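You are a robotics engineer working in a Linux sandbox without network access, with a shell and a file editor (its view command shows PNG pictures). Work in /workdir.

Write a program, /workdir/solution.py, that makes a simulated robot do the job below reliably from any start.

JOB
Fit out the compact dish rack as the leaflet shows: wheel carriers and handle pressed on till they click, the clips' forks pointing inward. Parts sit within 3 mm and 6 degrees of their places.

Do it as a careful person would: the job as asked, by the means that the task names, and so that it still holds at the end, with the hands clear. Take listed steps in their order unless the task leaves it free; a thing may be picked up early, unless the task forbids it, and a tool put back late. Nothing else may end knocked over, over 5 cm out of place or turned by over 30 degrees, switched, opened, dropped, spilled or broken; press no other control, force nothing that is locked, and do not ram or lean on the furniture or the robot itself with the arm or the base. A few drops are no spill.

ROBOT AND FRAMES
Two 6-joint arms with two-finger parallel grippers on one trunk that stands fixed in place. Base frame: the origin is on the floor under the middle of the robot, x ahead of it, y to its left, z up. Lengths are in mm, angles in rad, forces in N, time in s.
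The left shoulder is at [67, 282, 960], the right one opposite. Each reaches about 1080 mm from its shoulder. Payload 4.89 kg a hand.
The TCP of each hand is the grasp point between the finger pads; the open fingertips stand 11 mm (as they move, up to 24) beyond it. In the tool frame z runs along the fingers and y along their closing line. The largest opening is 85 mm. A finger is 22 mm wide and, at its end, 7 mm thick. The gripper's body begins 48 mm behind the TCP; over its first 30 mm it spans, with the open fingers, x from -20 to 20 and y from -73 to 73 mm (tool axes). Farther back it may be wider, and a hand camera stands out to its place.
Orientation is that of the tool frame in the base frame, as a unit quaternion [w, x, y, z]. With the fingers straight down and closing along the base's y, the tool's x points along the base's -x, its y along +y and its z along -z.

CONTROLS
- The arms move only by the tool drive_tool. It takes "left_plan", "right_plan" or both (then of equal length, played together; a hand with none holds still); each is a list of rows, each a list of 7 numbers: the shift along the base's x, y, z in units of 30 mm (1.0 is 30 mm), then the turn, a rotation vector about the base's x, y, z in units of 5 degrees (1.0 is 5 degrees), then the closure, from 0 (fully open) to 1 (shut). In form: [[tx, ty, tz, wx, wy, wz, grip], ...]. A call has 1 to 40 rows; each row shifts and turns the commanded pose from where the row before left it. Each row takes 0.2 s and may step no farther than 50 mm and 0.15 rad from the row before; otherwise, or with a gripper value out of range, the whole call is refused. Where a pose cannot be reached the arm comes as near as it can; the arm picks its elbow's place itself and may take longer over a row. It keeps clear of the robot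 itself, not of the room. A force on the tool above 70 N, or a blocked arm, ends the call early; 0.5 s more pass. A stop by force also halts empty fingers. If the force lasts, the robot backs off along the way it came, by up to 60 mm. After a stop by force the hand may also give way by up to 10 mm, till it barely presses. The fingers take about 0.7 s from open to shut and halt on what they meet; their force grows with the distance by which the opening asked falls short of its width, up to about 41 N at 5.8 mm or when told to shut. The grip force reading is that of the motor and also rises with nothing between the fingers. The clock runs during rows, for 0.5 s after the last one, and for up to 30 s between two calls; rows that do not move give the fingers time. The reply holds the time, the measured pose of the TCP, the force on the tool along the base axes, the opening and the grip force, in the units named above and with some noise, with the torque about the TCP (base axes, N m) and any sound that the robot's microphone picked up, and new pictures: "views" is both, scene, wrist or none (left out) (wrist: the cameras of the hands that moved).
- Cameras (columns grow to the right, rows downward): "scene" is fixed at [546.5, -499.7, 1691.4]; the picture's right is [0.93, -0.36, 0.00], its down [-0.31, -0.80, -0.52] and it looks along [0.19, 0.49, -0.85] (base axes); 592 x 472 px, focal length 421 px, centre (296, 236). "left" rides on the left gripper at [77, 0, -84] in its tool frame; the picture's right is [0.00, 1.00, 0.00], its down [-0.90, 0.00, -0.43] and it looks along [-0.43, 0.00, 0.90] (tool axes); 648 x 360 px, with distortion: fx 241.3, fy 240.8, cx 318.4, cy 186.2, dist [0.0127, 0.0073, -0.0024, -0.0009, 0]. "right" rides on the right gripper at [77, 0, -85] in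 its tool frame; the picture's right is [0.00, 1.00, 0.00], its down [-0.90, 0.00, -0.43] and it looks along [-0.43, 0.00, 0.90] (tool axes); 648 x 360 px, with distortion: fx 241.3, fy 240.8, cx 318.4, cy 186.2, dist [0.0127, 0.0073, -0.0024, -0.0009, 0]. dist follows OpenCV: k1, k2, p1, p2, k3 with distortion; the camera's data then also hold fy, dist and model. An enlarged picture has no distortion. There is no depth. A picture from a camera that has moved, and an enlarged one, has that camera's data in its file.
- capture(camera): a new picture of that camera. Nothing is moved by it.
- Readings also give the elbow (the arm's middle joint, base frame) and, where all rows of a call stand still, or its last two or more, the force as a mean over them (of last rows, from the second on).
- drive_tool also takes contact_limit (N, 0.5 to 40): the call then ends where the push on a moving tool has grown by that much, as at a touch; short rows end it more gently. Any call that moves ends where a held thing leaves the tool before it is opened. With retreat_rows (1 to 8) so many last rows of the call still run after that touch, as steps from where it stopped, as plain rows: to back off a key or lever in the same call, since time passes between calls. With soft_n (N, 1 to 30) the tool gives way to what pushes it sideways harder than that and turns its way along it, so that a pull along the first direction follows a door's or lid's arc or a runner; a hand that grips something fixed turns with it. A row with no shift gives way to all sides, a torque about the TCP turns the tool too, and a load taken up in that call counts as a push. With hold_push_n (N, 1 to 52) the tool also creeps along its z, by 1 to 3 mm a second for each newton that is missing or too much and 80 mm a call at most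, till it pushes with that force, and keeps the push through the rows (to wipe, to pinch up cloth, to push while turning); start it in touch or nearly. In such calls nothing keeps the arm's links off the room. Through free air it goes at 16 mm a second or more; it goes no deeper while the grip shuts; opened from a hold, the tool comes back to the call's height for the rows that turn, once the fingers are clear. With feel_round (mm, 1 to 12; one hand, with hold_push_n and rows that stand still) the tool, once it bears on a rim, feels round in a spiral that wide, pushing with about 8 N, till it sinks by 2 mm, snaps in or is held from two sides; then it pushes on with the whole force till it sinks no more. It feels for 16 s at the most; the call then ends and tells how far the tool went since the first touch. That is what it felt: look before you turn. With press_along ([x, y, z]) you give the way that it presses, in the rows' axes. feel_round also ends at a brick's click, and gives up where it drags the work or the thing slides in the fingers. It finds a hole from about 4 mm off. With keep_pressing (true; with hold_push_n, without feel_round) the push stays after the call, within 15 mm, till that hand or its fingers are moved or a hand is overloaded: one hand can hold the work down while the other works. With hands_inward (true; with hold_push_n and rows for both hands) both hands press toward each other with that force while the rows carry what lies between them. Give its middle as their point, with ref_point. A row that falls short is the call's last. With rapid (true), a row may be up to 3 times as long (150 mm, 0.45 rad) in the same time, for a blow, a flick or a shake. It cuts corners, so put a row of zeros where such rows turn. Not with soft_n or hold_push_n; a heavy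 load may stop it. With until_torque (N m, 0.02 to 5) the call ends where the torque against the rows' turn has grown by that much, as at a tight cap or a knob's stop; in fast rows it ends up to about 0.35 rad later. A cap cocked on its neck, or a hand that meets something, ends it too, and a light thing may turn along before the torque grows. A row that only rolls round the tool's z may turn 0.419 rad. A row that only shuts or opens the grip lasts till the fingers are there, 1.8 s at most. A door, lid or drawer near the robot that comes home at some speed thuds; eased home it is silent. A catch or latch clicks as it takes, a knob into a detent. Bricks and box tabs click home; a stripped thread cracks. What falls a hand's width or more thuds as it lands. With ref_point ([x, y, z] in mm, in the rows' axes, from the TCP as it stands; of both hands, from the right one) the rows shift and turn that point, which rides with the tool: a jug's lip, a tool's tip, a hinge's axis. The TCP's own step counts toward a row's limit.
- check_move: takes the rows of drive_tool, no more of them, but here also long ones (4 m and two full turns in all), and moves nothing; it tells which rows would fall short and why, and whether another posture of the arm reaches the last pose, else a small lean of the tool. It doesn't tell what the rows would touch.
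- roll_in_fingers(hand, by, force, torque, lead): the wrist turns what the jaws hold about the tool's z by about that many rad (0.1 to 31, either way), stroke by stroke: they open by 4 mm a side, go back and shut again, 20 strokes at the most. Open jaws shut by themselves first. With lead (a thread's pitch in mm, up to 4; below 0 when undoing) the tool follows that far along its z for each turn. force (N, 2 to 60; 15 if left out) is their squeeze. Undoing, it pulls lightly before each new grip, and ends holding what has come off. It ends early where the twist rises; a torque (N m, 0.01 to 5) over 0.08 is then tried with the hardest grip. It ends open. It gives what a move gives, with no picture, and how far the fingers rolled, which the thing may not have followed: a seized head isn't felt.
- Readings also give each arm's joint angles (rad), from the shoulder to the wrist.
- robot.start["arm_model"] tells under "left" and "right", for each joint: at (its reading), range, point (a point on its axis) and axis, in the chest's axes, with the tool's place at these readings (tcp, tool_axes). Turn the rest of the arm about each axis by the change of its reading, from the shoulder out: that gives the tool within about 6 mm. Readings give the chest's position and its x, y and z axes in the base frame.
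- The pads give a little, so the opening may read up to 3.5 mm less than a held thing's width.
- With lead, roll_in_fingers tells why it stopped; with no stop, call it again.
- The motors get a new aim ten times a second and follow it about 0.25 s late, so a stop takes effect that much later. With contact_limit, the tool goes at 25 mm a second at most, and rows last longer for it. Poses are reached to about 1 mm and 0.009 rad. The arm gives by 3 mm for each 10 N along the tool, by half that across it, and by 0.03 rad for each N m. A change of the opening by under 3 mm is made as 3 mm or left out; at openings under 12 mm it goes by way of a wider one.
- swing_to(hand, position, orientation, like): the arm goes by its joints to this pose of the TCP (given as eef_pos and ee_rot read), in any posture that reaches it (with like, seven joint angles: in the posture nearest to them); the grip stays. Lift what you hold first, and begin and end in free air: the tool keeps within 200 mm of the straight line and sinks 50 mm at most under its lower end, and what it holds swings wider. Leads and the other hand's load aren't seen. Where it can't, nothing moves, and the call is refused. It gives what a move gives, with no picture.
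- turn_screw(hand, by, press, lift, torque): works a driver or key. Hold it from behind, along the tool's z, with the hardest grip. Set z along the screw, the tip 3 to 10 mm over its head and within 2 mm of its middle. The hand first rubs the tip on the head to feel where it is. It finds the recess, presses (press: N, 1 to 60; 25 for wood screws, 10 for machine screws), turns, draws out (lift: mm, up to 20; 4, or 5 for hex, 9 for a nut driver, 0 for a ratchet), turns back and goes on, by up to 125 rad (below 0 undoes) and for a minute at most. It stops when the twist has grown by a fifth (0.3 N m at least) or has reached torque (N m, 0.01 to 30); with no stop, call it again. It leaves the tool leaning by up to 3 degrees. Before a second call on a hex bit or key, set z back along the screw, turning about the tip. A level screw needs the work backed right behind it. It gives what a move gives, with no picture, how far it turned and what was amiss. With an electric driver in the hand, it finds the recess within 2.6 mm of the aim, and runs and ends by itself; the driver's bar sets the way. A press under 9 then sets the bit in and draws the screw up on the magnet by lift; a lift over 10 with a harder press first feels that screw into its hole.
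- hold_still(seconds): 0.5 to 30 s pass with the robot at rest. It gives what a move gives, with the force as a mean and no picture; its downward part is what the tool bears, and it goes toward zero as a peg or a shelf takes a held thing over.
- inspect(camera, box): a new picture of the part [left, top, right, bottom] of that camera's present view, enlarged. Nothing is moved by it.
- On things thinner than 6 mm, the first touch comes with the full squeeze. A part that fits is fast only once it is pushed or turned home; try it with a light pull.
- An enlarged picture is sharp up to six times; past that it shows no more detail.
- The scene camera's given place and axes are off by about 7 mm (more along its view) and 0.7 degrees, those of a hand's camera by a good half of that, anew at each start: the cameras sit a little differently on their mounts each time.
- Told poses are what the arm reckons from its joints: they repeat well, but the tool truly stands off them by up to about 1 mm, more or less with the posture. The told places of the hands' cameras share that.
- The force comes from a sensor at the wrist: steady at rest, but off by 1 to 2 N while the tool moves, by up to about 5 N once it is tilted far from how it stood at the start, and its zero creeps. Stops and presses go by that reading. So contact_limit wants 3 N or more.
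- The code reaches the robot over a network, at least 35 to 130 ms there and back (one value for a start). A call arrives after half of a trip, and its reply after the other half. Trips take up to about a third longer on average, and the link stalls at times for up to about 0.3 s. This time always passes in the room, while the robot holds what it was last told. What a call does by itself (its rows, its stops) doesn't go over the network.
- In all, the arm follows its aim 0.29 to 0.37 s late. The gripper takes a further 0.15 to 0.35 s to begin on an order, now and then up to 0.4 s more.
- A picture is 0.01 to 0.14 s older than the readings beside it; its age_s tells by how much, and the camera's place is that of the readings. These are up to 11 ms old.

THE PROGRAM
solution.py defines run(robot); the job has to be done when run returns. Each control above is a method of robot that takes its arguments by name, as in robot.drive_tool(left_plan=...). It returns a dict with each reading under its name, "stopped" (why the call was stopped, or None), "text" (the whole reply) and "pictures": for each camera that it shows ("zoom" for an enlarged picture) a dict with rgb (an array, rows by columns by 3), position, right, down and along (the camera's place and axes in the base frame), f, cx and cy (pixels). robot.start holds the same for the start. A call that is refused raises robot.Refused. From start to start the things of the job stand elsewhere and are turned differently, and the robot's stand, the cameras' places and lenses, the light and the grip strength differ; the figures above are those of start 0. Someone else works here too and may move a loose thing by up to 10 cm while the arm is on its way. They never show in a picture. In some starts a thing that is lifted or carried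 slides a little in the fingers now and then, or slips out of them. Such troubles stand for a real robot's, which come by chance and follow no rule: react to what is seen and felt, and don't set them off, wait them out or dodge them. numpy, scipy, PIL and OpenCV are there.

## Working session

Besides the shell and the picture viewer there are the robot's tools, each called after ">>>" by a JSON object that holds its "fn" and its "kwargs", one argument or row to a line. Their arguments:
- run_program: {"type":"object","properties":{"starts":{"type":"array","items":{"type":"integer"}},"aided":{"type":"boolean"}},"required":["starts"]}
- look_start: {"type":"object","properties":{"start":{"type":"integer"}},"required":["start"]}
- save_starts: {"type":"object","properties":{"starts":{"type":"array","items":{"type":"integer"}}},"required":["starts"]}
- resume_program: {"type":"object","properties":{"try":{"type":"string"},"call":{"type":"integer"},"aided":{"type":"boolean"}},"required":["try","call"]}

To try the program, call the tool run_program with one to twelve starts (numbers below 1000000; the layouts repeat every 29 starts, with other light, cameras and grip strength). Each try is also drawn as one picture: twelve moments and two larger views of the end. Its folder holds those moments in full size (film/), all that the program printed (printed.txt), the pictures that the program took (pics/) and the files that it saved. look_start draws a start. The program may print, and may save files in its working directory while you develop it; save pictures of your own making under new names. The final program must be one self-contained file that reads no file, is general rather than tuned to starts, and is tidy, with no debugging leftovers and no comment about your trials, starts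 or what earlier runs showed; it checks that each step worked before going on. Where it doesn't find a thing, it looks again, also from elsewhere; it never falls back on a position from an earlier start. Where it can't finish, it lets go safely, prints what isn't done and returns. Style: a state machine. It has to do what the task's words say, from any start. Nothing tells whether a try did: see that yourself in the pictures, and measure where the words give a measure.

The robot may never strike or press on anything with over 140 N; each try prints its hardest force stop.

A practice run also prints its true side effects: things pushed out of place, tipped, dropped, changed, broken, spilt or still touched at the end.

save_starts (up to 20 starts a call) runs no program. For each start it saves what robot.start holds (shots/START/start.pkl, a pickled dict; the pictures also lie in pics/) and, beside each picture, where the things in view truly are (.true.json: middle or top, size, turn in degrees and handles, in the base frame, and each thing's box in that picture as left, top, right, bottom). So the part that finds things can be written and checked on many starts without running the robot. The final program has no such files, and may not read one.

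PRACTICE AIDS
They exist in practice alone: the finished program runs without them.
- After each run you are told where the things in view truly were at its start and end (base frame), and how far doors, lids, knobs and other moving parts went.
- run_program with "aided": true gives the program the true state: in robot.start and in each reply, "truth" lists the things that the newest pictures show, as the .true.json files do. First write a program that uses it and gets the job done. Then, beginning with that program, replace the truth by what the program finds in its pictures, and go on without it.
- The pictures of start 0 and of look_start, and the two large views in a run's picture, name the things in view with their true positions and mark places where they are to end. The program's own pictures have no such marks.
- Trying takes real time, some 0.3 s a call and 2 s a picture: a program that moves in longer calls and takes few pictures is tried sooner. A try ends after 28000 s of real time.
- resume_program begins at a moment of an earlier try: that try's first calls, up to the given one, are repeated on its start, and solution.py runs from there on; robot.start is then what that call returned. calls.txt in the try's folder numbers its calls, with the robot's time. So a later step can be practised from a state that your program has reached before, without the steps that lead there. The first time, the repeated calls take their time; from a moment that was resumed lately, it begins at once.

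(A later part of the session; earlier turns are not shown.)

```bash
cd /workdir && cat src/h_plan.py src/c_u_kinds.py devtail.py
```

```text
# ---------------------------------------------------------------- planning

HOVER, GAP, REGRASP_COST = 60.0, 14.0, 3.0

# One pick and place. goal is the part's pose after it; seat is None if that is on the table.
Move = namedtuple("Move", "cost part arm grasp goal seat")


def tilt_of(tools):
    return np.degrees(np.arccos(np.clip(-tools[..., 2, 2], -1, 1)))


def hand_costs(arm, obstacles, tools, points, rise=HOVER):
    """What speaks against having the hand at these poses and rising from them; infinite where it can't."""
    joints, within = arm.joints_for(tools)
    above, also = arm.joints_for(shifted(tools, rise * Z))
    rows, costs = np.flatnonzero(within & also), np.full(len(tools), np.inf)
    strain = ramp(np.minimum(joints[rows, 2], above[rows, 2]), 0.55, 0.15) + ramp(np.abs(joints[rows, 5]), 2.8, 3.0)
    snags = sum(np.abs((tools[rows] - snag)[:, :3] / (0.15, 0.15, 0.15, 8)).max(axis=(1, 2)) < 1 for snag in arm.snags)
    costs[rows] = (tilt_of(tools[rows]) / 40) ** 2 + 2 * strain + 3 * snags + obstacles.cost(arm, joints[rows], points)
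    return costs


class Planner:
    """Finds the next move for one kind of part. A hold is one arm with one grasp."""

    def __init__(self, scene, kind, holds):
        self.scene, self.kind, self.holds = scene, kind, holds

    def costs(self, obstacles, poses, rests, rise=HOVER):
        """For each pose of the part and each hold, the cost of having the hand there."""
        costs = np.full((len(poses), len(self.holds)), np.inf)
        for column, (arm, grasp) in enumerate(self.holds):
            rows = np.flatnonzero(np.take(grasp.fits, rests))
            if len(rows):
                points = hand_points(grasp.width, grasp.opening)
                costs[rows, column] = grasp.cost / 2 + hand_costs(arm, obstacles, poses[rows] @ grasp.tool, points, rise)
        return costs

    def at_part(self, obstacles, part):
        return self.costs(obstacles, part.pose[None], [self.kind.rest_of(part.pose)])[0]

    def at_seats(self, obstacles):
        """The empty seats, the poses that the part may have on them, and their costs."""
        host = self.scene.host_of(self.kind).pose
        seats, poses = zip(*[(seat, host @ self.kind.seats[seat] @ twin)
                             for seat in self.scene.empty_seats(self.kind) for twin in self.kind.twins])
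        lean = np.array([tilt_of(poses[0] @ grasp.tool) for _, grasp in self.holds])
        costs = self.costs(obstacles, np.array(poses), [0] * len(poses), self.kind.engage + GAP)
        return seats, poses, costs + np.where(lean < self.kind.lean, 2 * (lean / self.kind.lean) ** 2, np.inf)

    def on_table(self, obstacles):
        """Poses for setting the part down, at the roomiest place of each patch of table near the rack, and their costs."""
        room = obstacles.room * np.all(np.abs(PLACES - self.scene.rack[:2, 3]) < (220, 480), axis=-1)
        patches = np.arange(CELLS[0])[:, None] // 25 * CELLS[1] + np.arange(CELLS[1]) // 25
        places = [PLACES[cell] for cell in ndimage.maximum_position(room, patches, np.unique(patches[room > 20]))]
        poses, rests, cramped = [], [], []
        for index, rest in self.kind.steady_rests():
            centred = shifted(rest, middle_of(Body(self.kind.solids, rest)) * (-1, -1, 0))
            turned = np.array([frame(turn(Z, yaw), self.scene.table * Z) @ centred for yaw in range(0, 360, 15)])
            for place in places:
                placed = shifted(turned, np.r_[place, 0])
                least = obstacles.room[cells_of(apply_each(placed, self.kind.points))].min(axis=1)
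                poses += list(placed[least > 11])
                rests += [index] * np.sum(least > 11)
                cramped += list(ramp(least[least > 11], 35, 10))
        poses = np.reshape(poses, (-1, 4, 4))
        return poses, self.costs(obstacles, poses, np.array(rests, int)) + 0.5 * np.reshape(cramped, (-1, 1))

    def by_table(self, obstacles):
        """For each hold: what is left to pay if the part is set down and taken anew, and where to set it down."""
        poses, costs = self.on_table(obstacles)
        if not len(poses):
            return np.full(len(self.holds), np.inf), [None] * len(self.holds)
        left = to_seat = self.at_seats(obstacles)[2].min(axis=0)
        for _ in range(4):
            onward = costs + REGRASP_COST + (costs + left).min(axis=1, keepdims=True)
            left = np.minimum(to_seat, onward.min(axis=0))
        return onward.min(axis=0), poses[onward.argmin(axis=0)]

    def best_move(self, parts):
        """The first move of the cheapest way to get one of these parts onto a seat, or None."""
        moves, picks = [], []
        for part in parts:
            obstacles = Obstacles(self.scene, part)
            picks.append(self.at_part(obstacles, part))
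            seats, poses, costs = self.at_seats(obstacles)
            row, column = np.unravel_index((costs + picks[-1]).argmin(), costs.shape)
            moves.append(Move(costs[row, column] + picks[-1][column], part, *self.holds[column], poses[row], seats[row]))
        if min(move.cost for move in moves) > REGRASP_COST + 2.5 and np.isfinite(picks).any():
            left, goals = self.by_table(Obstacles(self.scene, parts[0] if len(parts) == 1 else None))
            for part, pick in zip(parts, picks):
                column = (pick + left).argmin()
                moves.append(Move(pick[column] + left[column], part, *self.holds[column], goals[column], None))
        best = min(moves, key=lambda move: move.cost)
        return best if np.isfinite(best.cost) else None


def next_move(scene, arms, kind):
    """Plans with the usual grasps, and also with the best spare ones if those hardly get at any part."""
    holds, parts = list(itertools.product(arms, kind.grasps)), scene.loose(kind)
    picks = [Planner(scene, kind, holds).at_part(Obstacles(scene, part), part).min() for part in parts]
    move = Planner(scene, kind, holds).best_move(parts) if min(picks) < 5 else None
    if move is None:
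        for part in parts:
            spare = list(itertools.product(arms, kind.spare_grasps(kind.rest_of(part.pose))))
            costs = Planner(scene, kind, spare).at_part(Obstacles(scene, part), part)
            holds += [spare[k] for k in costs.argsort()[:8] if np.isfinite(costs[k])]
        move = Planner(scene, kind, holds).best_move(parts)
    return move


def way_out(scene, arms, move):
    """The move that sets a held part down where it is best taken anew, or else back where it was."""
    kind = move.part.kind
    holds = [*itertools.product(arms, kind.grasps), (move.arm, move.grasp)]
    left, goals = Planner(scene, kind, holds).by_table(Obstacles(scene, move.part))
    return move._replace(goal=goals[-1] if np.isfinite(left[-1]) else move.part.pose, seat=None)


def fingertip_holds(scene, arm, part):
    """The best few poses in which the shut fingertips bear on a low, level face of the part, and their costs."""
    window, relief = scene.relief(part.body)
    level = (relief > 0) & (relief < 25) & (cv2.erode(relief, disc(2), borderValue=0) > cv2.dilate(relief, disc(6)) - 0.5)
    if not level.any():
        return []
    spots = spread_out(np.dstack([PLACES[window], scene.table + relief])[level], 12)
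    points, (x, y, _) = hand_points(0, 0), spots[0] - arm.base
    tools = []
    for side, tilt, roll in itertools.product((-25, 0, 25), range(0, 41, 5), range(0, 360, 15)):
        R = turn(Z, np.degrees(np.arctan2(y, x)) + side) @ turn(Y, -tilt) @ turn(Z, roll) @ DOWN
        turned = points @ R.T
        lowest = turned[turned[:, 2] < turned[:, 2].min() + 0.5].mean(axis=0)
        tools += [frame(R, spot - lowest) for spot in spots]
    tools = np.array(tools)
    offset = np.linalg.norm(apply_each(tools, [fingertip(0) * Z])[:, 0] - middle_of(part.body), axis=1)
    costs = hand_costs(arm, Obstacles(scene), shifted(tools, 4 * Z), points) + offset / 25
    return [(tools[k], costs[k]) for k in costs.argsort()[:30] if np.isfinite(costs[k])]


def next_drag(scene, arms, part):
    """A move that slides a part under the shut fingertips to where it is easier to grasp, or None."""
    kind, obstacles = part.kind, Obstacles(scene, part)
    shifts = np.array([[turn(Z, way) @ X * length for length in range(10, 171, 10)] for way in range(0, 360, 15)])
    points, centre = apply(part.pose, kind.points), middle_of(part.body)
    room = obstacles.room[cells_of(points + shifts[:, :, None])].min(axis=-1)
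    free = np.minimum.accumulate(room, axis=1) >= np.clip(obstacles.room[cells_of(points)].min() - 2, 1, 8)
    if not free.any():
        return None
    planner, ends = Planner(scene, kind, list(itertools.product(arms, kind.grasps))), np.full(free.shape, np.inf)
    ends[free] = 0.01 * np.min([np.linalg.norm(centre + shifts[free] - arm.base, axis=1) for arm in arms], axis=0)
    for yaw in (-0.35, 0, 0.35):
        poses = np.array([twist(np.r_[shift, yaw * Z], centre) @ part.pose for shift in shifts[free]])
        ends[free] += planner.costs(obstacles, poses, [kind.rest_of(part.pose)] * len(poses)).min(axis=1).clip(0, 8) / 3
    ends[:, :2] = np.inf
    moves = []
    for arm in arms:
        for tool, cost in fingertip_holds(scene, arm, part):
            along = np.full(free.shape, np.inf)
            along[free] = hand_costs(arm, obstacles, np.array([shifted(tool, s) for s in shifts[free]]), hand_points(0, 0))
            costs = (cost + np.maximum.accumulate(along, axis=1)) / 2 + ends
            best = np.unravel_index(costs.argmin(), costs.shape)
            grasp = Grasp(inverse(part.pose) @ tool, 0, 0, 0, ())
            moves.append(Move(costs[best], part, arm, grasp, shifted(part.pose, shifts[best]), None))
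    return min((move for move in moves if np.isfinite(move.cost)), key=lambda move: move.cost, default=None)


def climb(arm, pose, points, level):
    """Poses that lead up till all the points are above the level, drawing back where the arm is too short."""
    poses, rise = [pose], level - apply(pose, points)[:, 2].min()
    for step in np.diff(np.linspace(0, rise, int(np.ceil(max(rise, 0) / 25)) + 1)):
        poses.append(arm.drawn_back(shifted(poses[-1], step * Z)))
    return poses


def route(arm, obstacles, goal, points):
    """Poses that lead up, across and down to the goal, with a short halt at each corner."""
    for level in obstacles.table + np.array([105, 145, 190, 240, 300, 360]):
        up, down = (climb(arm, pose, points, level) for pose in (arm.pose, goal))
        start, end = arm.joints_for([up[-1], down[-1]])[0]
        across = np.linspace(start, end, int(np.abs((end - start) / (0.04, 0.06, 0.07, 0.1, 0.1, 0.12)).max()) + 2)
        slanting = [pose for leg in (up, down) for pose in leg if np.any(pose[:2, 3] != leg[0][:2, 3])]
        if obstacles.passable(arm, across, points) and not (
                slanting and np.isinf(obstacles.cost(arm, arm.joints_for(slanting)[0], points)).any()):
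            return up[1:] + list(arm.links(across)[0]) + down[::-1]
    raise Mishap("the %s arm finds no free way" % arm.side)


# ---------------------------------------------------------------- kinds of parts and ways to grasp them

HALF_TURN, QUARTER_TURN = frame(turn(Z, 180)), turn(Z, 90)
UPRIGHT, ON_SIDE, UPSIDE_DOWN = np.eye(3), turn(Y, 90), turn(Y, 180)
STEEPEST_GRASP = 62.0

# Two opposite faces: their middle, the axis and width between them, how far the fingertips
# may go past the middle, and how much wider the fingers open on each side. A toll makes a
# site a second choice; side is where the camera should be to see the part well.
Site = namedtuple("Site", "middle axis width depth play toll side", defaults=(0, (0, 0, 0)))
Grasp = namedtuple("Grasp", "tool width opening cost fits")


class Kind:
    """A kind of part.

    seats: its places, in the frame of the rack or of the host that it goes into.
    engage: how far it slides onto its seat; touch: the force that tells that it is held up on the way.
    lean: how far the hand may lean while it puts the part on.
    """

    def __init__(self, name, solids, rests, sites, spare_sites, seats, engage, touch, lean, host=None, clicks=False, symmetric=True):
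        self.name, self.solids, self.sites, self.seats, self.host = name, solids, sites, seats, host
        self.spare_sites, self.engage, self.touch, self.lean, self.clicks = spare_sites, engage, touch, lean, clicks
        self.corners = corners_of(solids)
        self.twins = [np.eye(4), HALF_TURN] if symmetric else [np.eye(4)]
        self.looks = [frame(R, -(self.corners @ R.T)[:, 2].min() * Z) for R in rests]
        self.rests = self.looks + [r @ twin for twin in self.twins[1:] for r in self.looks if abs(r[2, 2]) < 0.9]
        self.points = self.surface_points()

    def surface_points(self):
        low, high = self.corners.min(axis=0), self.corners.max(axis=0)
        grid = np.stack(np.meshgrid(*[np.linspace(a, b, int((b - a) / 2.5) + 2) for a, b in zip(low, high)]), axis=-1).reshape(-1, 3)
        return spread_out(grid[np.abs(depth_inside(self.solids, grid)) < 1.3], 160)

    def rest_of(self, pose):
        return int(np.argmax([rest[2, :3] @ pose[2, :3] for rest in self.rests]))

    def offset(self, pose, other):
        """The farthest that any point of the part lies apart between two poses."""
        return np.linalg.norm(apply(pose, self.points) - apply(other, self.points), axis=1).max()

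    def steady_rests(self):
        """The rest poses, by number, that have a wide enough foot."""
        placed = [apply(rest, self.corners) for rest in self.rests]
        return [(index, self.rests[index]) for index, p in enumerate(placed) if np.ptp(p[p[:, 2] < 0.8, :2], axis=0).min() > 10]

    def settled(self, pose, height):
        """The nearest pose in which the part rests level at this height."""
        rest = self.rests[self.rest_of(pose)]
        R = pose[:3, :3] @ rest[:3, :3].T
        yaw = np.degrees(np.arctan2(R[1, 0] - R[0, 1], R[0, 0] + R[1, 1]))
        return frame(turn(Z, yaw), np.r_[pose[:2, 3], height]) @ rest

    def grasps(self):
        return self.grasps_on(self.sites, 15, range(len(self.rests)), 2.0)

    @functools.lru_cache(maxsize=None)
    def spare_grasps(self, rest):
        """Many more grasps for one rest pose, to get a part out of a tight place."""
        return self.grasps_on(self.sites + self.spare_sites, 5, [rest], 1.0)

    def grasps_on(self, sites, step, rests, clearance):
        """For every site and direction, the firmest grasp for each set of these rest poses that it suits."""
        best = {}
        for (number, site), angle in itertools.product(enumerate(sites), range(0, 360, step)):
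            along = turn(site.axis, angle) @ np.cross(site.axis, Y if site.axis[0] else X)
            R = np.column_stack([np.cross(site.axis, along), site.axis, along])
            possible = tuple(bool(index in rests and abs(rest[2, :3] @ site.axis) < 0.05
                                  and -rest[2, :3] @ along > np.cos(np.radians(STEEPEST_GRASP)))
                             for index, rest in enumerate(self.rests))
            for sunk, aside in itertools.product(np.arange(site.depth, -3, -1.5), (0, -2, 2, -5, 5)) if any(possible) else ():
                tool = frame(R, site.middle + (sunk - fingertip(site.width)) * along + aside * R[:, 0])
                grasp = self.grasp_at(site, tool, possible, clearance)
                if grasp:
                    key = number, angle, grasp.fits
                    best[key] = min(best.get(key, grasp), grasp, key=lambda g: g.cost)
                    if grasp.fits == possible:
                        break
        return [grasp._replace(tool=tool, cost=grasp.cost + sites[number].toll + 4 * (tool[:3, 0] @ sites[number].side < 0))
                for (number, _, _), grasp in best.items() for tool in (grasp.tool, grasp.tool @ HALF_TURN)]

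    def grasp_at(self, site, tool, possible, clearance):
        """The grasp with this tool pose, if it is firm and can come down onto the part in some rest pose."""
        opening = site.width + 2 * site.play
        hand = apply(tool, hand_points(site.width, opening))
        possible = [ok and apply(rest, hand)[:, 2].min() > clearance for ok, rest in zip(possible, self.rests)]
        pad = np.mgrid[-10:11:2.0, site.width / 2 - 0.9:site.width / 2:1, -36:0:2.0].reshape(3, -1).T + (fingertip(site.width) + 1) * Z
        area = any(possible) and 4 * min((depth_inside(self.solids, apply(tool, pad * (1, s, 1))) > 0).sum() for s in BOTH)
        near = hand[np.all(np.abs(hand - site.middle) < 105, axis=1)]
        fits = tuple(bool(ok and area >= 20 and np.isinf(
            first_hit(Body(self.solids, np.eye(4)), near - 1.2 * rest[2, :3], rest[2, :3])[0]).all())
            for ok, rest in zip(possible, self.rests))
        return Grasp(tool, site.width, opening, 150 / area, fits) if any(fits) else None


CARRIER = Kind("wheel carrier", carrier_shape(), [UPRIGHT, ON_SIDE, UPSIDE_DOWN],
               [Site((0, 0, 39), Y, 36, 7.5, 5), Site((0, 0, 34), X, 19.8, 6, 5), Site((0, 0, 31), Z, 30, 7.5, 5)],
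               [Site((0, 34.7 * s, 16), turn(X, a) @ Z, 32, 7.5, 4) for s in BOTH for a in range(-45, 46, 15)]
               + [Site((0, 32 * s, 19), X, 19.6, 7.5, 4) for s in BOTH],
               [frame(QUARTER_TURN, (64 * s, 180 * t, 15.7)) for t in BOTH for s in BOTH], 16, 14, 16, clicks=True)
TINE_ROW = Kind("tine row", tine_shape(), [UPRIGHT, turn(Y, 96.8)],
                [Site((0, 0, 50), X, 12, 10.5, 5), Site((0, 0, 55), Y, 32, 7.5, 2.5, toll=3)],
                [Site((0, 0, 34), Z, 60, 4.5, 5)] + [Site((0, 85 * s, 7), X, 24, 6, 5) for s in BOTH],
                [frame(QUARTER_TURN, (0, y, 27.8)) for y in PEG_ROWS], 12, 5, 31)
BASKET = Kind("basket", basket_shape(), [UPRIGHT, ON_SIDE],
              [Site((27.5 * s, 23 * t, 62), X, 3, 12, 6, side=t * Y) for s in BOTH for t in BOTH]
              + [Site((0, 93.5 * t, 62), Y, 3, 12, 5, toll=4) for t in BOTH],
              [Site((27.5 * s, 70 * t, 62), X, 3, 12, 5) for s in BOTH for t in BOTH] + [Site((0, 0, 37.5), Z, 75, 0, 4)],
              [frame(QUARTER_TURN, (0, -109.4, 27.8))], 12.2, 6, 31)
DIVIDER = Kind("divider", divider_shape(), [UPRIGHT, turn(Y, 88.8)],
               [Site((0, 0, 83), X, 6, 7.5, 6), Site((0, 0, 83), Y, 32, 7.5, 5)], [],
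               [frame(QUARTER_TURN, (0, y, 4.5)) for y in GROOVES], 71, 5, 46, host=BASKET)
CLIP = Kind("clip", clip_shape(), [UPRIGHT, ON_SIDE, turn(Y, -90), UPSIDE_DOWN, turn(X, 90)],
            [Site((0, 0, 10), X, 20, 7.5, 5), Site((0, 0, 11), Y, 20, 4.5, 5)],
            [Site((0, y, 3), X, 20, 3, 5) for y in (22, 36)] + [Site((0, 0, 9), Z, 18, 7.5, 5)],
            [frame(QUARTER_TURN, (118, y, 103.7)) for y in POSTS], 16, 8, 31, symmetric=False)
HANDLE = Kind("handle", handle_shape(), [UPRIGHT, ON_SIDE, UPSIDE_DOWN, turn(X, 90)],
              [Site((0, 0, 15), X, 18, 9, 5), Site((0, 0, 14), Z, 28, 7.5, 5)],
              [Site((0, 38 * s, 14), axis, width, 7.5, 4) for s in BOTH for axis, width in ((X, 18), (Z, 28))],
              [frame(None, (-118, 0, 101.7))], 16, 12, 31, clicks=True)
LEAFLET_ORDER = (CARRIER, TINE_ROW, BASKET, DIVIDER, CLIP, HANDLE)


import pickle, time, traceback
from PIL import Image
np.set_printoptions(precision=2, suppress=True, linewidth=200, legacy='1.25')
LOG = None; SHOWN = []; CALLS = [0]; JOB = [None]
def log(*a):
    global LOG
    if LOG is None: LOG = open('log.txt', 'w')
    print('[%d]' % CALLS[0], *a, file=LOG, flush=True)
    if a[0] == '==' and a[1] in ('choose', 'survey') and JOB[0]: dump(JOB[0])
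def dump(j):
    sc = j.scene
    if sc.rack is None: return
    d = dict(rack=sc.rack, table=sc.table, holder=sc.holder, top=sc.top, strangers=np.array(sc.strangers, np.float16), parts=[(LEAFLET_ORDER.index(p.kind), p.pose, p.propped, p.seat) for p in sc.parts],
             mounts=[a.mount for a in j.arms], told=[a.told_mount for a in j.arms], opening=[a.opening for a in j.arms])
    import gzip
    pickle.dump(d, gzip.open('state%03d.gz' % CALLS[0], 'wb', 1))
def log_move(m):
    k = m.part.kind; d = lambda P: 'r%d(%d,%d)' % (k.rest_of(P), P[0, 3], P[1, 3])
    log('MOVE', k.name, m.arm.side, d(m.part.pose), '>', d(m.goal) if m.seat is None else 'S%d' % m.seat, 'w%d' % m.grasp.width,
        'tilt %d/%d' % (round(tilt_of(m.part.pose @ m.grasp.tool)), round(tilt_of(m.goal @ m.grasp.tool))), 'cost %.1f' % m.cost)
def log_stock(sc):
    log('stock', {k.name: sc.missing(k) for k in LEAFLET_ORDER if sc.missing(k)}, ' '.join('%s.r%d%s(%d,%d)%.2f' % (p.kind.name[:4], p.kind.rest_of(p.pose), '^' * p.propped, *p.pose[:2, 3], p.score) for p in sc.loose()))
def log_arm(a, tag, T):
    r = a.reply
    log('   ', tag, 'off', a.pose[:3, 3] - T[:3, 3], '%.1fdeg' % gap(a.pose, T)[1], 'F', a.force, 'M', np.array(r[a.side + '_moment']), 'w', a.width, 'contact' if 'as was asked' in str(r['stopped']) else (r['stopped'] or '')[:140], r.get('heard', ''))
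def show(view, body, pose, fit, scenery):
    name = {id(k.solids): k.name for k in LEAFLET_ORDER}.get(id(body.solids), 'rack')
    log('    look#%d' % len(SHOWN), name, 'shift', middle_of(Body(body.solids, pose)) - middle_of(body), 'rot', np.degrees(rotation_between(body.pose, pose)), 'support %.2f n %d' % (fit.support, fit.count))
    im = (255 * (np.clip(view.rgb - 5, 0, 255) / 255) ** (1 / 1.4)).astype(np.uint8)
    p = outline(view, Body(body.solids, pose), [view.fingers, *scenery])[0]
    for q in view.project(p)[0]: cv2.circle(im, tuple(int(v) for v in np.round(q)), 1, (255, 0, 0), -1)
    Image.fromarray(im).save('look%03d.jpg' % len(SHOWN), quality=85)
    SHOWN.append(1)
    pickle.dump((view.pic, view.tool, view.mount, view.width, name, body.pose, pose, [({id(k.solids): k.name for k in LEAFLET_ORDER}.get(id(b.solids), 'rack' if b.solids is RACK else 'holder'), b.pose) for b in scenery]), open('look%03d.pkl' % (len(SHOWN) - 1), 'wb'))
_init = View.__init__
def _vinit(self, picture, told_mount, mount, width):
    _init(self, picture, told_mount, mount, width); self.pic, self.width = dict(picture), width
View.__init__ = _vinit
_S = Survey.__init__
def _sinit(self, views, table):
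    _S(self, views, table)
    pickle.dump([(v.pic, v.tool, v.mount, v.width) for v in views], open('survey%03d.pkl' % CALLS[0], 'wb'))
Survey.__init__ = _sinit
class Rec:
    def __init__(s, robot): s._r = robot; s.start = robot.start; s.Refused = robot.Refused
    def __getattr__(s, n):
        f = getattr(s._r, n)
        def g(**kw):
            CALLS[0] += 1
            r = f(**kw)
            if r.get('heard') or 'force on the tool' in str(r.get('stopped')) and 'as was asked' not in str(r.get('stopped')): log('    HEARD', r.get('heard'), str(r.get('stopped'))[:150])
            if r.get('time', 0) > LIMIT: raise SystemError('dev time limit')
            if 'truth' in r: TRUTH[CALLS[0]] = r['truth']
            return r
        return g
RESUME = None; LIMIT = 1900; TRUTH = {}
def trouble(j, m):
    log('TROUBLE', m)
    r = j.arms[0].robot.capture(camera='scene')
    Image.fromarray(np.array(r['pictures']['scene']['rgb'])[..., :3]).save('trouble%03d.jpg' % CALLS[0], quality=90)
def run(robot):
    t0 = time.time()
    j = JOB[0] = Job(Rec(robot)) if RESUME is None else RESUME(Rec(robot))
    try: j.run()
    finally: pickle.dump(TRUTH, open('truth.pkl', 'wb')); log('real time', round(time.time() - t0), 'cpu', round(time.process_time()), 'robot time', j.arms[0].reply['time'], j.arms[1].reply['time'])
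```

```bash
cd /workdir && cat src/e_find.py src/d_view.py
```

```text
# ---------------------------------------------------------------- finding things on the table

CELL, CORNER, CELLS = 2.0, (440.0, -800.0), (420, 800)
PLACES = CELL * np.moveaxis(np.indices(CELLS), 0, -1) + CORNER


def cells_of(points):
    return tuple(np.clip((points[..., k] - CORNER[k]) / CELL + 0.5, 0, CELLS[k] - 1).astype(np.intp) for k in (0, 1))


def disc(radius):
    reach = int(round(radius / CELL))
    return cv2.getStructuringElement(cv2.MORPH_ELLIPSE, (2 * reach + 1,) * 2)


def depth_within(mask):
    return cv2.distanceTransform(mask.astype(np.uint8), cv2.DIST_L2, 3).clip(0, 500) * CELL


def opened(mask, radius):
    return depth_within(depth_within(mask) <= radius) <= radius


def closed(mask, radius):
    return ~opened(~mask, radius)


def steepest_rise(profile):
    return int(ndimage.correlate1d(profile, [-1] * 6 + [1] * 6, mode="nearest").argmax())


class Survey:
    """What a set of views shows on level planes above the table. top marks what lies within its near and right edges."""

    def __init__(self, views, table):
        self.views, self.table, self.layers = views, table, {}
        self.masks = [view.masks for view in views]
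        bare = self.shows("table", 0)
        right = steepest_rise(bare.mean(axis=0))
        near = steepest_rise(bare[:, right:].mean(axis=1))
        self.top = np.zeros(CELLS, np.uint8)
        self.top[near:, right:] = 1

    def laid_out(self, images, height):
        for view, image in zip(self.views, images):
            plane = np.column_stack([CELL * Y, CELL * X, np.r_[CORNER, self.table + height] - view.eye])
            lens = np.column_stack([view.focal * X, view.focal * Y, np.r_[view.centre, 1]])
            yield cv2.warpPerspective(image, lens @ view.pose[:3, :3].T @ plane, CELLS[::-1], flags=cv2.INTER_LINEAR | cv2.WARP_INVERSE_MAP)

    def shows(self, tint, height):
        """The share of the views that show this tint at each place of the plane."""
        key = tint, int(round(height / 3))
        if key not in self.layers:
            total = sum(self.laid_out([m[tint] for m in self.masks], 3 * key[1]))
            self.layers[key] = total if tint == "seen" else total / np.maximum(self.shows("seen", height), 0.5)
        return self.layers[key]

    def open_at(self, height, onto="timber"):
        """Whether some view looks through each place of the plane onto bare wood."""
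        key = "open", onto, int(round(height / 3))
        if key not in self.layers:
            self.layers[key] = functools.reduce(np.maximum, self.laid_out([m[onto] for m in self.masks], 3 * key[2]))
        return self.layers[key]

    def candidates(self, solids, rest, count, period=360, clearest=None):
        """The likeliest poses of a shape that lies in this rest pose and looks the same after a period's turn."""
        yaws = np.arange(0, period, 3 if solids is RACK else 6)
        groups, ring, anchor = template(solids, rest, clearest)
        start = (self.shows(*anchor[:2]) > 0.45) & (cv2.erode(self.top, disc(2)) > 0)
        start[1::2], start[:, 1::2] = False, False
        places = PLACES[start]
        merits = np.zeros((len(yaws), len(places)))
        floor, trust = np.where(self.top, self.open_at(0), 0.7), np.where(self.top, 1.0, 0.35)
        for row, yaw in zip(merits, yaws):
            R = turn(Z, yaw)[:2, :2]
            alive, merit = np.arange(len(places)), np.ones(len(places))
            for tint, points in groups:
                under = [cells_of(places[alive] + R @ p[:2]) for p in points]
                merit *= np.mean([self.shows(tint, p[2])[c] * trust[c] for p, c in zip(points, under)], axis=0) ** (1 / len(groups))
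                alive, merit = alive[merit > 0.45], merit[merit > 0.45]
            around = [cells_of(places[alive] + R @ p[:2]) for p in ring]
            row[alive] = merit * np.mean([np.maximum(floor[c], self.open_at(p[2])[c]) for p, c in zip(ring, around)], axis=0)
        found = []
        while len(found) < count and merits.size and merits.max() > 0.3:
            k, n = np.unravel_index(merits.argmax(), merits.shape)
            found.append((merits[k, n], frame(turn(Z, yaws[k]), np.r_[places[n], self.table]) @ shifted(rest, np.r_[-anchor[2], 0])))
            alike = np.abs((yaws - yaws[k] + period / 2) % period - period / 2) < 50
            merits[np.ix_(alike, np.linalg.norm(places - places[n], axis=1) < 25)] = 0
        return found

    def strangers(self, bodies):
        """The likely and the greatest possible heights of things other than the table and these bodies.

        A wide pale thing is the leaflet, which leans back; others hide more than they fill.
        """
        odd = [(m["seen"] - m["timber"]) * ~v.silhouette(bodies, 5.0) for v, m in zip(self.views, self.masks)]
        standing = (sum(self.laid_out(odd, 0)) > 0.5) | (self.shows("seen", 0) < 0.5)
        standing &= (self.open_at(0, "table") < 0.7) & (cv2.erode(self.top, disc(8)) > 0)
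        standing, heights = opened(standing, 6), np.zeros(CELLS, np.float32)
        for height in range(15, 301, 15):
            heights[closed(standing, 10)] = height
            standing &= self.open_at(height, "table") < 0.7
        leaflet = depth_within(~opened(closed((heights > 0) & (self.shows("pale", 0) > 0.5), 20), 45)) < 25
        slope = 12 + 1.9 * CELL * np.cumsum(leaflet & (heights > 0), axis=0, dtype=np.float32)
        possible = np.where(leaflet, np.minimum(heights, slope), heights)
        return np.where(leaflet, possible, np.minimum(heights, 90 + 2 * depth_within(heights > 0))), possible


def template(solids, rest, clearest):
    """Points on a resting shape's upper faces by tint, points just around it, and the anchor they start from."""
    corners = apply(rest, corners_of(solids))
    low, high = corners.min(axis=0) - 10, corners.max(axis=0) + 10
    pitch = max(1.0, (high - low).max() / 150)
    grid = np.stack(np.meshgrid(*[np.arange(low[k], high[k], pitch) for k in (0, 1)], [500.0], indexing="ij"), axis=-1)[:, :, 0]
    distance, which = first_hit(Body(solids, rest), grid.reshape(-1, 3), -Z)
    grid[..., 2] -= np.minimum(distance, 500).reshape(grid.shape[:2])
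    tints = np.array([s.tint for s in solids] + ["table"])[which].reshape(grid.shape[:2])
    depths = {tint: ndimage.distance_transform_edt(tints == tint) * pitch for tint in sorted(set(tints.ravel()) - {"table", "wire", "hole", "slot"})}
    main = clearest or max(depths, key=lambda tint: depths[tint].max() - 99 * (tint == "steel"))
    anchor = grid.reshape(-1, 3)[depths[main].argmax()]
    offset = np.r_[anchor[:2], 0]
    groups = [(tint, spread_out(grid[depth >= min(3.0, depth.max())] - offset, 14)) for tint, depth in depths.items()]
    away, (rows, columns) = ndimage.distance_transform_edt(tints == "table", return_indices=True)
    grid[..., 2] = grid[rows, columns, 2]
    return groups, spread_out(grid[np.abs(away * pitch - 6) <= pitch] - offset, 28), (main, anchor[2], anchor[:2])


# ---------------------------------------------------------------- fitting outlines to pictures

# Rough warmth and lightness of each surface: they tell which way an edge runs.
TINTS = {"table": (0.65, 0.0), "wood": (0.42, 0.7), "white": (0.08, 1.05), "wire": (0.02, 0.55),
         "steel": (0.05, 0.4), "grey": (0.0, 0.25), "dark": (0.0, -0.55), "black": (0.05, -1.6),
         "blue": (-1.2, -0.4), "pale": (0.1, 0.85), "hole": (0.2, 0.0), "slot": (-1.2, -1.6)}


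def warmth_of(rgb):
    return (rgb[..., 0] - rgb[..., 2]) / rgb.mean(axis=-1)


def light_of(rgb):
    return np.log(rgb.mean(axis=-1))


class View:
    """A picture without distortion, and the pose of the camera that took it."""

    def __init__(self, picture, told_mount, mount, width):
        axes = np.array([picture["right"], picture["down"], picture["along"]], float).T
        self.tool = frame(Rotation.from_matrix(axes).as_matrix(), picture["position"]) @ inverse(told_mount)
        self.mount, self.finger_solids = mount, finger_shape(width)
        self.focal = float(picture["f"])
        self.centre = np.array([picture["cx"], picture["cy"]], float) - 0.5
        self.rgb = cv2.GaussianBlur(np.array(picture["rgb"][..., :3], np.float32), (0, 0), 0.7) + 5.0
        self.size = np.array(self.rgb.shape[1::-1])

    @property
    def pose(self):
        return self.tool @ self.mount

    @property
    def fingers(self):
        return Body(self.finger_solids, self.tool)

    @property
    def eye(self):
        return self.pose[:3, 3]

    def masks(self):
        """How much each pixel looks like each kind of surface, judged against the table's colour."""
        red, green, blue = np.moveaxis(np.log(self.rgb), -1, 0)
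        warm, leafy, light = red - blue, green - (red + blue) / 2, (red + green + blue) / 3
        brown = warm > max(0.5, np.quantile(warm, 0.97) - 0.22)
        warm = warm - (np.median(warm[brown]) if brown.mean() > 0.02 else 0.75)
        light = light - np.median(light[brown] if brown.mean() > 0.02 else light)
        plain = ramp(warm, -0.3, -0.45) * ramp(warm, -1.15, -0.95)
        bluish = ramp(warm, -0.9, -1.15) * ramp(leafy, 0.15, 0.05)
        table = ramp(warm - 0.3 * np.maximum(light - 0.3, 0), -0.36, -0.22)
        masks = {"table": table, "timber": ramp(warm, -0.5, -0.38), "blue": bluish, "steel": 1 - bluish, "wire": plain,
                 "wood": ramp(warm, -0.52, -0.42) * ramp(warm, -0.08, -0.18) * ramp(light, 0.0, 0.3),
                 "white": plain * ramp(light, 0.35, 0.7), "grey": plain * ramp(light, 1.05, 0.75),
                 "dark": plain * ramp(light, 0.7, 0.3), "pale": ramp(warm, -0.2, -0.35) * ramp(light, -0.2, 0.1), "hole": ramp(light, 1.0, 0.5), "slot": ramp(light, -0.6, -1.1),
                 "seen": np.ones_like(table)}
        clear = ~self.silhouette([self.fingers], 4.0)
        return {name: (mask * clear).astype(np.float32) for name, mask in masks.items()}

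    def project(self, points):
        q = (np.asarray(points, float) - self.eye) @ self.pose[:3, :3]
        depth = np.maximum(q[..., 2], 1.0)
        return self.focal * q[..., :2] / depth[..., None] + self.centre, depth

    def rays(self, pixels):
        return unit(np.column_stack([(pixels - self.centre) / self.focal, np.ones(len(pixels))]) @ self.pose[:3, :3].T)

    def holds(self, pixels, border=0):
        return np.all((pixels >= border) & (pixels <= self.size - 1 - border), axis=-1)

    def colours(self, pixels):
        return cv2.remap(self.rgb, pixels.astype(np.float32), None, cv2.INTER_LINEAR, borderMode=cv2.BORDER_REPLICATE)

    def silhouette(self, bodies, grow=0.0):
        """Mask of the pixels that the bodies, grown by so many mm, cover."""
        mask = np.zeros(self.size[::-1], np.uint8)
        for body in bodies:
            for solid in body.solids:
                pixels, depth = self.project(apply(body.pose, solid.corners))
                if depth.min() > 5:
                    hull = cv2.convexHull(np.clip(pixels, -9000, 9000).round().astype(np.int32))
                    cv2.fillConvexPoly(mask, hull, 1)
                    width = int(2 * (solid.radius + grow) * self.focal / depth.mean())
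                    cv2.polylines(mask, [hull], True, 1, min(max(width, 1), 200))
        return mask > 0


def outline(view, body, scenery):
    """Visible points on the outlines of a body's solids: place, outward normal, expected contrast."""
    found = [np.zeros((0, 7))]
    for index, solid in enumerate(body.solids):
        corners = apply(body.pose, solid.corners)
        pixels, depth = view.project(corners)
        if not solid.traced or depth.min() < 15:
            continue
        hull = cv2.convexHull(pixels.astype(np.float32), returnPoints=False).ravel()
        ends = np.roll(hull, -1)
        spacing = np.clip(2.5 * view.focal / depth.mean(), 4.0, 8.0)
        marks = np.r_[0, np.cumsum(np.linalg.norm(pixels[ends] - pixels[hull], axis=1))]
        stations = np.arange(spacing / 2, marks[-1], max(spacing, marks[-1] / 600))
        if len(corners) == 8:
            short = (np.diff(marks) > 3) & (np.diff(marks) < 3 * spacing)
            stations = np.r_[stations, (marks[:-1] + np.outer((0.35, 0.5, 0.65), np.diff(marks)))[:, short].ravel()]
        edge = np.searchsorted(marks, stations) - 1
        along = corners[ends[edge]] - corners[hull[edge]]
        points = corners[hull[edge]] + along * ((stations - marks[edge]) / np.diff(marks)[edge])[:, None]
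        normals = unit(np.cross(along, points - view.eye))
        found.append(np.column_stack([points + solid.radius * normals, normals, np.full(len(edge), index)]))
    found = np.concatenate(found)
    found = found[view.holds(view.project(found[:, :3])[0], 4)]
    points, normals, owner = found[:, :3], found[:, 3:6], found[:, 6].astype(int)
    distance = np.linalg.norm(points - view.eye, axis=1)
    step = np.maximum(0.7, 1.2 * distance / view.focal)[:, None]
    inner, inner_owner = first_hit(body, view.eye, unit(points - 0.3 * normals - view.eye))
    seen = (inner_owner == owner) | (inner > distance - 0.5)
    behind, backdrop = np.full(len(points), np.inf), np.tile(TINTS["table"], (len(points), 1))
    outer_rays = unit(points + step * normals - view.eye)
    for other in [body, *scenery]:
        hit, which = first_hit(other, view.eye, outer_rays)
        nearer = hit < behind
        behind[nearer] = hit[nearer]
        backdrop[nearer] = np.array([TINTS[s.tint] for s in other.solids])[which[nearer]]
    contrast = backdrop - np.array([TINTS[s.tint] for s in body.solids])[owner]
    contrast *= np.abs(contrast) > (0.2, 0.6)
    seen &= contrast.any(axis=1) & (behind > distance - 2.5)
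    return points[seen], normals[seen], contrast[seen]


def edge_strengths(view, points, normals, contrast, span):
    """Edges of the expected sense across each outline point, pixel by pixel up to span either way."""
    pixels = view.project(points)[0]
    across = unit(view.project(points + 0.1 * normals)[0] - pixels)
    line = pixels[:, None] + np.arange(-span - 2, span + 3)[:, None] * across[:, None]
    sideways = (across[:, ::-1] * (1, -1))[:, None]
    rgb = np.mean([view.colours(line + offset * sideways) for offset in (-1.5, 0, 1.5)], axis=0)
    warmth, light = warmth_of(rgb), light_of(rgb)
    warmer = (warmth[:, 4:] - warmth[:, :-4]) * np.sign(contrast[:, :1]) / np.sqrt(np.abs(contrast[:, :1]) + 1e-6)
    lighter = (light[:, 4:] - light[:, :-4]) * np.sign(contrast[:, 1:])
    agrees = np.maximum(ramp(warmer, 0.02, 0.2), ramp(lighter, 0.05, 0.45))
    slope = np.linalg.norm(rgb[:, 3:-1] - rgb[:, 1:-3], axis=2)
    peak = np.zeros(slope.shape, bool)
    peak[:, 1:-1] = (slope[:, 1:-1] >= slope[:, 2:]) & (slope[:, 1:-1] > slope[:, :-2])
    before, after = np.roll(slope, 1, axis=1), np.roll(slope, -1, axis=1)
    places = np.arange(-span, span + 1) + np.clip((before - after) / np.minimum(2 * (before - 2 * slope + after), -1e-6), -0.5, 0.5)
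    sharpness = slope / rgb[:, 2:-2].mean(axis=2)
    return across, places, peak * agrees * ramp(sharpness, 0.03, 0.12) * (0.6 + 0.4 * slope / slope.max(axis=1, keepdims=True).clip(1e-6))


def best_guesses(strengths, slopes, count):
    """Searches widely for a few unlike sets of values whose shifts of the outline meet the most edges."""
    random = np.random.default_rng(0)
    sample = random.permutation(len(slopes))[:700]
    strengths, slopes = strengths[sample], slopes[sample]
    span, size = strengths.shape[1] // 2, slopes.shape[1]
    guesses = np.zeros((1, size))
    for scatter, kept in ((1.4, 30), (0.4, 30), (0.13, count)):
        blur = max(1.0, 0.22 * scatter * np.linalg.norm(slopes, axis=1).mean())
        bell = np.exp(-0.5 * ((np.arange(2 * span + 1)[:, None] - np.arange(2 * span + 1)) / blur) ** 2)
        near = np.minimum(strengths @ bell, 1.0)
        guesses = np.concatenate([guesses, guesses[np.arange(1500) % len(guesses)] + scatter * random.normal(size=(1500, size))])
        shifts = guesses @ slopes.T
        at = np.clip(np.rint(shifts).astype(int) + span, 0, 2 * span)
        merit = near[np.arange(len(slopes)), at].mean(axis=1) - 0.003 * (guesses ** 2).sum(axis=1)
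        left, best = np.argsort(-merit)[:300], []
        while len(left) and len(best) < kept:
            best.append(left[0])
            left = left[np.abs(shifts[left] - shifts[left[0]]).max(axis=1) > 3.0 * (count > 1)]
        guesses = guesses[best]
    return guesses


Term = namedtuple("Term", "view solids pose_of scenery")
Edges = namedtuple("Edges", "places strengths slopes noise")


class Fit(namedtuple("Fit", "values support count")):
    """Support is the share of the count of outline points that have an edge on them."""

    def lead_over(self, other):
        """By how much more outline is borne out than in the other fit, as a share."""
        return ((self.support - 0.5) * self.count - (other.support - 0.5) * other.count) / max(other.count, 1)


def edges_near(terms, values, spread, reach):
    """The edges within so many mm of the outline points, and how those points move with the values."""
    traces = []
    for view, solids, pose_of, scenery in terms:
        points, normals, contrast = outline(view, Body(solids, pose_of(values)), scenery)
        if len(points):
            traces.append((view, pose_of, points, normals, contrast, view.focal / view.project(points)[1]))
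    if not traces:
        return None
    scale = np.concatenate([trace[-1] for trace in traces])
    span = int(np.clip(reach * np.quantile(scale, 0.8) + 3, 4, 110))
    rows = []
    for view, pose_of, points, normals, contrast, _ in traces:
        across, places, strengths = edge_strengths(view, points, normals, contrast, span)
        local = apply(inverse(pose_of(values)), points)
        moved = np.array([view.project(apply(pose_of(values + nudge), local))[0] for nudge in [0, *np.diag(1e-3 * spread)]])
        rows.append((places, strengths, 1e3 * ((moved[1:] - moved[0]) * across).sum(axis=2).T))
    return Edges(*map(np.concatenate, zip(*rows)), 0.7 + 0.25 * scale)


def pulled(edges, values, spread, step, slacks):
    """The fit after the outline has been drawn onto the nearest edges, beginning with this step."""
    if edges is None:
        return Fit(values, 0.0, 0)
    places, strengths, slopes, noise = edges
    index = np.arange(len(noise))
    for slack in slacks:
        merit = strengths / (1 + ((places - (slopes @ step)[:, None]) / (slack * noise)[:, None]) ** 2) ** 2
        best = merit.argmax(axis=1)
        weight = merit[index, best] / noise ** 2 / 4
        normal = slopes.T @ (slopes * weight[:, None]) + np.eye(len(spread))
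        step = np.linalg.solve(normal, slopes.T @ (weight * places[index, best]) - values / spread)
    on_edge = np.abs(places[index, best] - slopes @ step) < 1.3 * noise
    return Fit(values + step * spread, float(np.mean(on_edge * ramp(strengths[index, best], 0.05, 0.3))), len(noise))


def fit_outlines(terms, spread, search=0.0, rivals=1):
    """Finds the values that best lay each term's solids, at pose_of(values), on its picture's edges.

    The values are expected within spread of zero; the outline may start up to search mm off.
    So many rival guesses are followed up.
    """
    spread = np.asarray(spread, float)
    zero, loose, tight = 0 * spread, (2.5, 1.7, 1.2, 1.0), (1.2, 1.0, 1.0)
    edges = edges_near(terms, zero, spread, search) if search else None
    fits = []
    for guess in [zero] if edges is None else best_guesses(edges.strengths, edges.slopes, rivals):
        fit = pulled(edges, zero, spread, guess, loose if rivals == 1 else tight)
        for reach, slacks in ((3.0, loose if rivals == 1 else tight), (1.5, tight)):
            fit = pulled(edges_near(terms, fit.values, spread, reach), fit.values, spread, zero, slacks)
        fits.append(fit)
    return max(fits, key=lambda fit: fit.lead_over(fits[0]) - 0.003 * np.sum((fit.values / spread) ** 2))


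def fit_pose(views, body, scenery, spread, search=0.0, rivals=1, axes=np.eye(3), centre=None):
    """Refines a body's pose; spread holds its likely shifts and turns along the given axes."""
    centre = middle_of(body) if centre is None else centre
    views = [v for v in views if len(views) == 1 or v.holds(v.project(centre)[0], -v.size[1] / 2)]

    def pose_of(values):
        return twist(np.r_[axes @ values[:3], axes @ values[3:]], centre) @ body.pose

    fit = fit_outlines([Term(v, body.solids, pose_of, [v.fingers, *scenery]) for v in views], spread, search, rivals)
    return pose_of(fit.values), fit


def fit_far_off(views, body, scenery, spread, **options):
    """Like fit_pose, for a body that may be far from where it is thought to be."""
    pose, _ = fit_pose(views, body, scenery, spread, 22, 5, **options)
    return fit_pose(views, Body(body.solids, pose), scenery, np.divide(spread, 3), 6, 3, **options)


def mark_evidence(views, body, marks, scenery):
    """How much the views speak for these dark lines on a body; negative where its surface is plain there."""
    evidence = 0.0
    for view, (middle, along, across) in itertools.product(views, marks):
        grid = apply(body.pose, middle + np.linspace(-1, 1, 5)[:, None, None] * along + np.linspace(-1, 1, 11)[:, None] * across)
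        pixels, ways = view.project(grid)[0], (grid - view.eye).reshape(-1, 3)
        hits = np.min([first_hit(other, view.eye, unit(ways))[0] for other in (body, view.fingers, *scenery)], axis=0)
        area = cv2.contourArea(pixels[[0, 0, -1, -1], [0, -1, -1, 0]].astype(np.float32))
        width = area / max(np.linalg.norm(pixels[0, 5] - pixels[-1, 5]), 1.0)
        if view.holds(pixels).all() and width > 5 and np.all(hits > np.linalg.norm(ways, axis=1) - 1):
            light = light_of(view.colours(pixels)).mean(axis=0)
            evidence += np.clip(min(light[:3].max(), light[-3:].max()) - light[2:-2].min(), 0, 0.4) - 0.12
    return evidence


def likeness(views, body, scenery):
    """The share of a body's visible pixels that have its tints."""
    hits = total = 0.0
    for view in views:
        rows, columns = np.nonzero(view.silhouette([body]) & (view.masks["seen"] > 0))
        stride = len(rows) // 400 + 1
        rows, columns = rows[::stride], columns[::stride]
        rays = view.rays(np.column_stack([columns, rows]))
        distance, which = first_hit(body, view.eye, rays)
        for other in scenery:
            which[first_hit(other, view.eye, rays)[0] < distance] = -1
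        for index, solid in enumerate(body.solids):
            hits += view.masks[solid.tint][rows[which == index], columns[which == index]].sum()
        total += (which >= 0).sum()
    return hits / max(total, 1)


def calibrate(views, finger_view, rack=None):
    """Corrects the camera's mount in views from one hand, by its fingers and by the rack; returns the rack's pose."""
    def rack_at(values):
        return twist(values[6:], rack[:3, 3]) @ rack

    def term(view, solids, pose_of, scenery):
        return Term(view, solids, lambda values: view.pose @ inverse(view.pose @ twist(values[:6])) @ pose_of(values), scenery)

    terms = [term(finger_view, finger_view.finger_solids, lambda values: finger_view.tool, [])]
    if rack is None:
        fit = fit_outlines(terms, [4, 4, 8, 0.001, 0.001, 0.007], 18)
    else:
        fit = fit_outlines(3 * terms + [term(view, RACK, rack_at, [view.fingers]) for view in views],
                           [2, 2, 3, 0.008, 0.008, 0.006, 3, 3, 2, 0.002, 0.002, 0.01])
    for view in (finger_view, *views):
        view.mount = view.mount @ twist(fit.values[:6])
    return None if rack is None else rack_at(fit.values), fit
```

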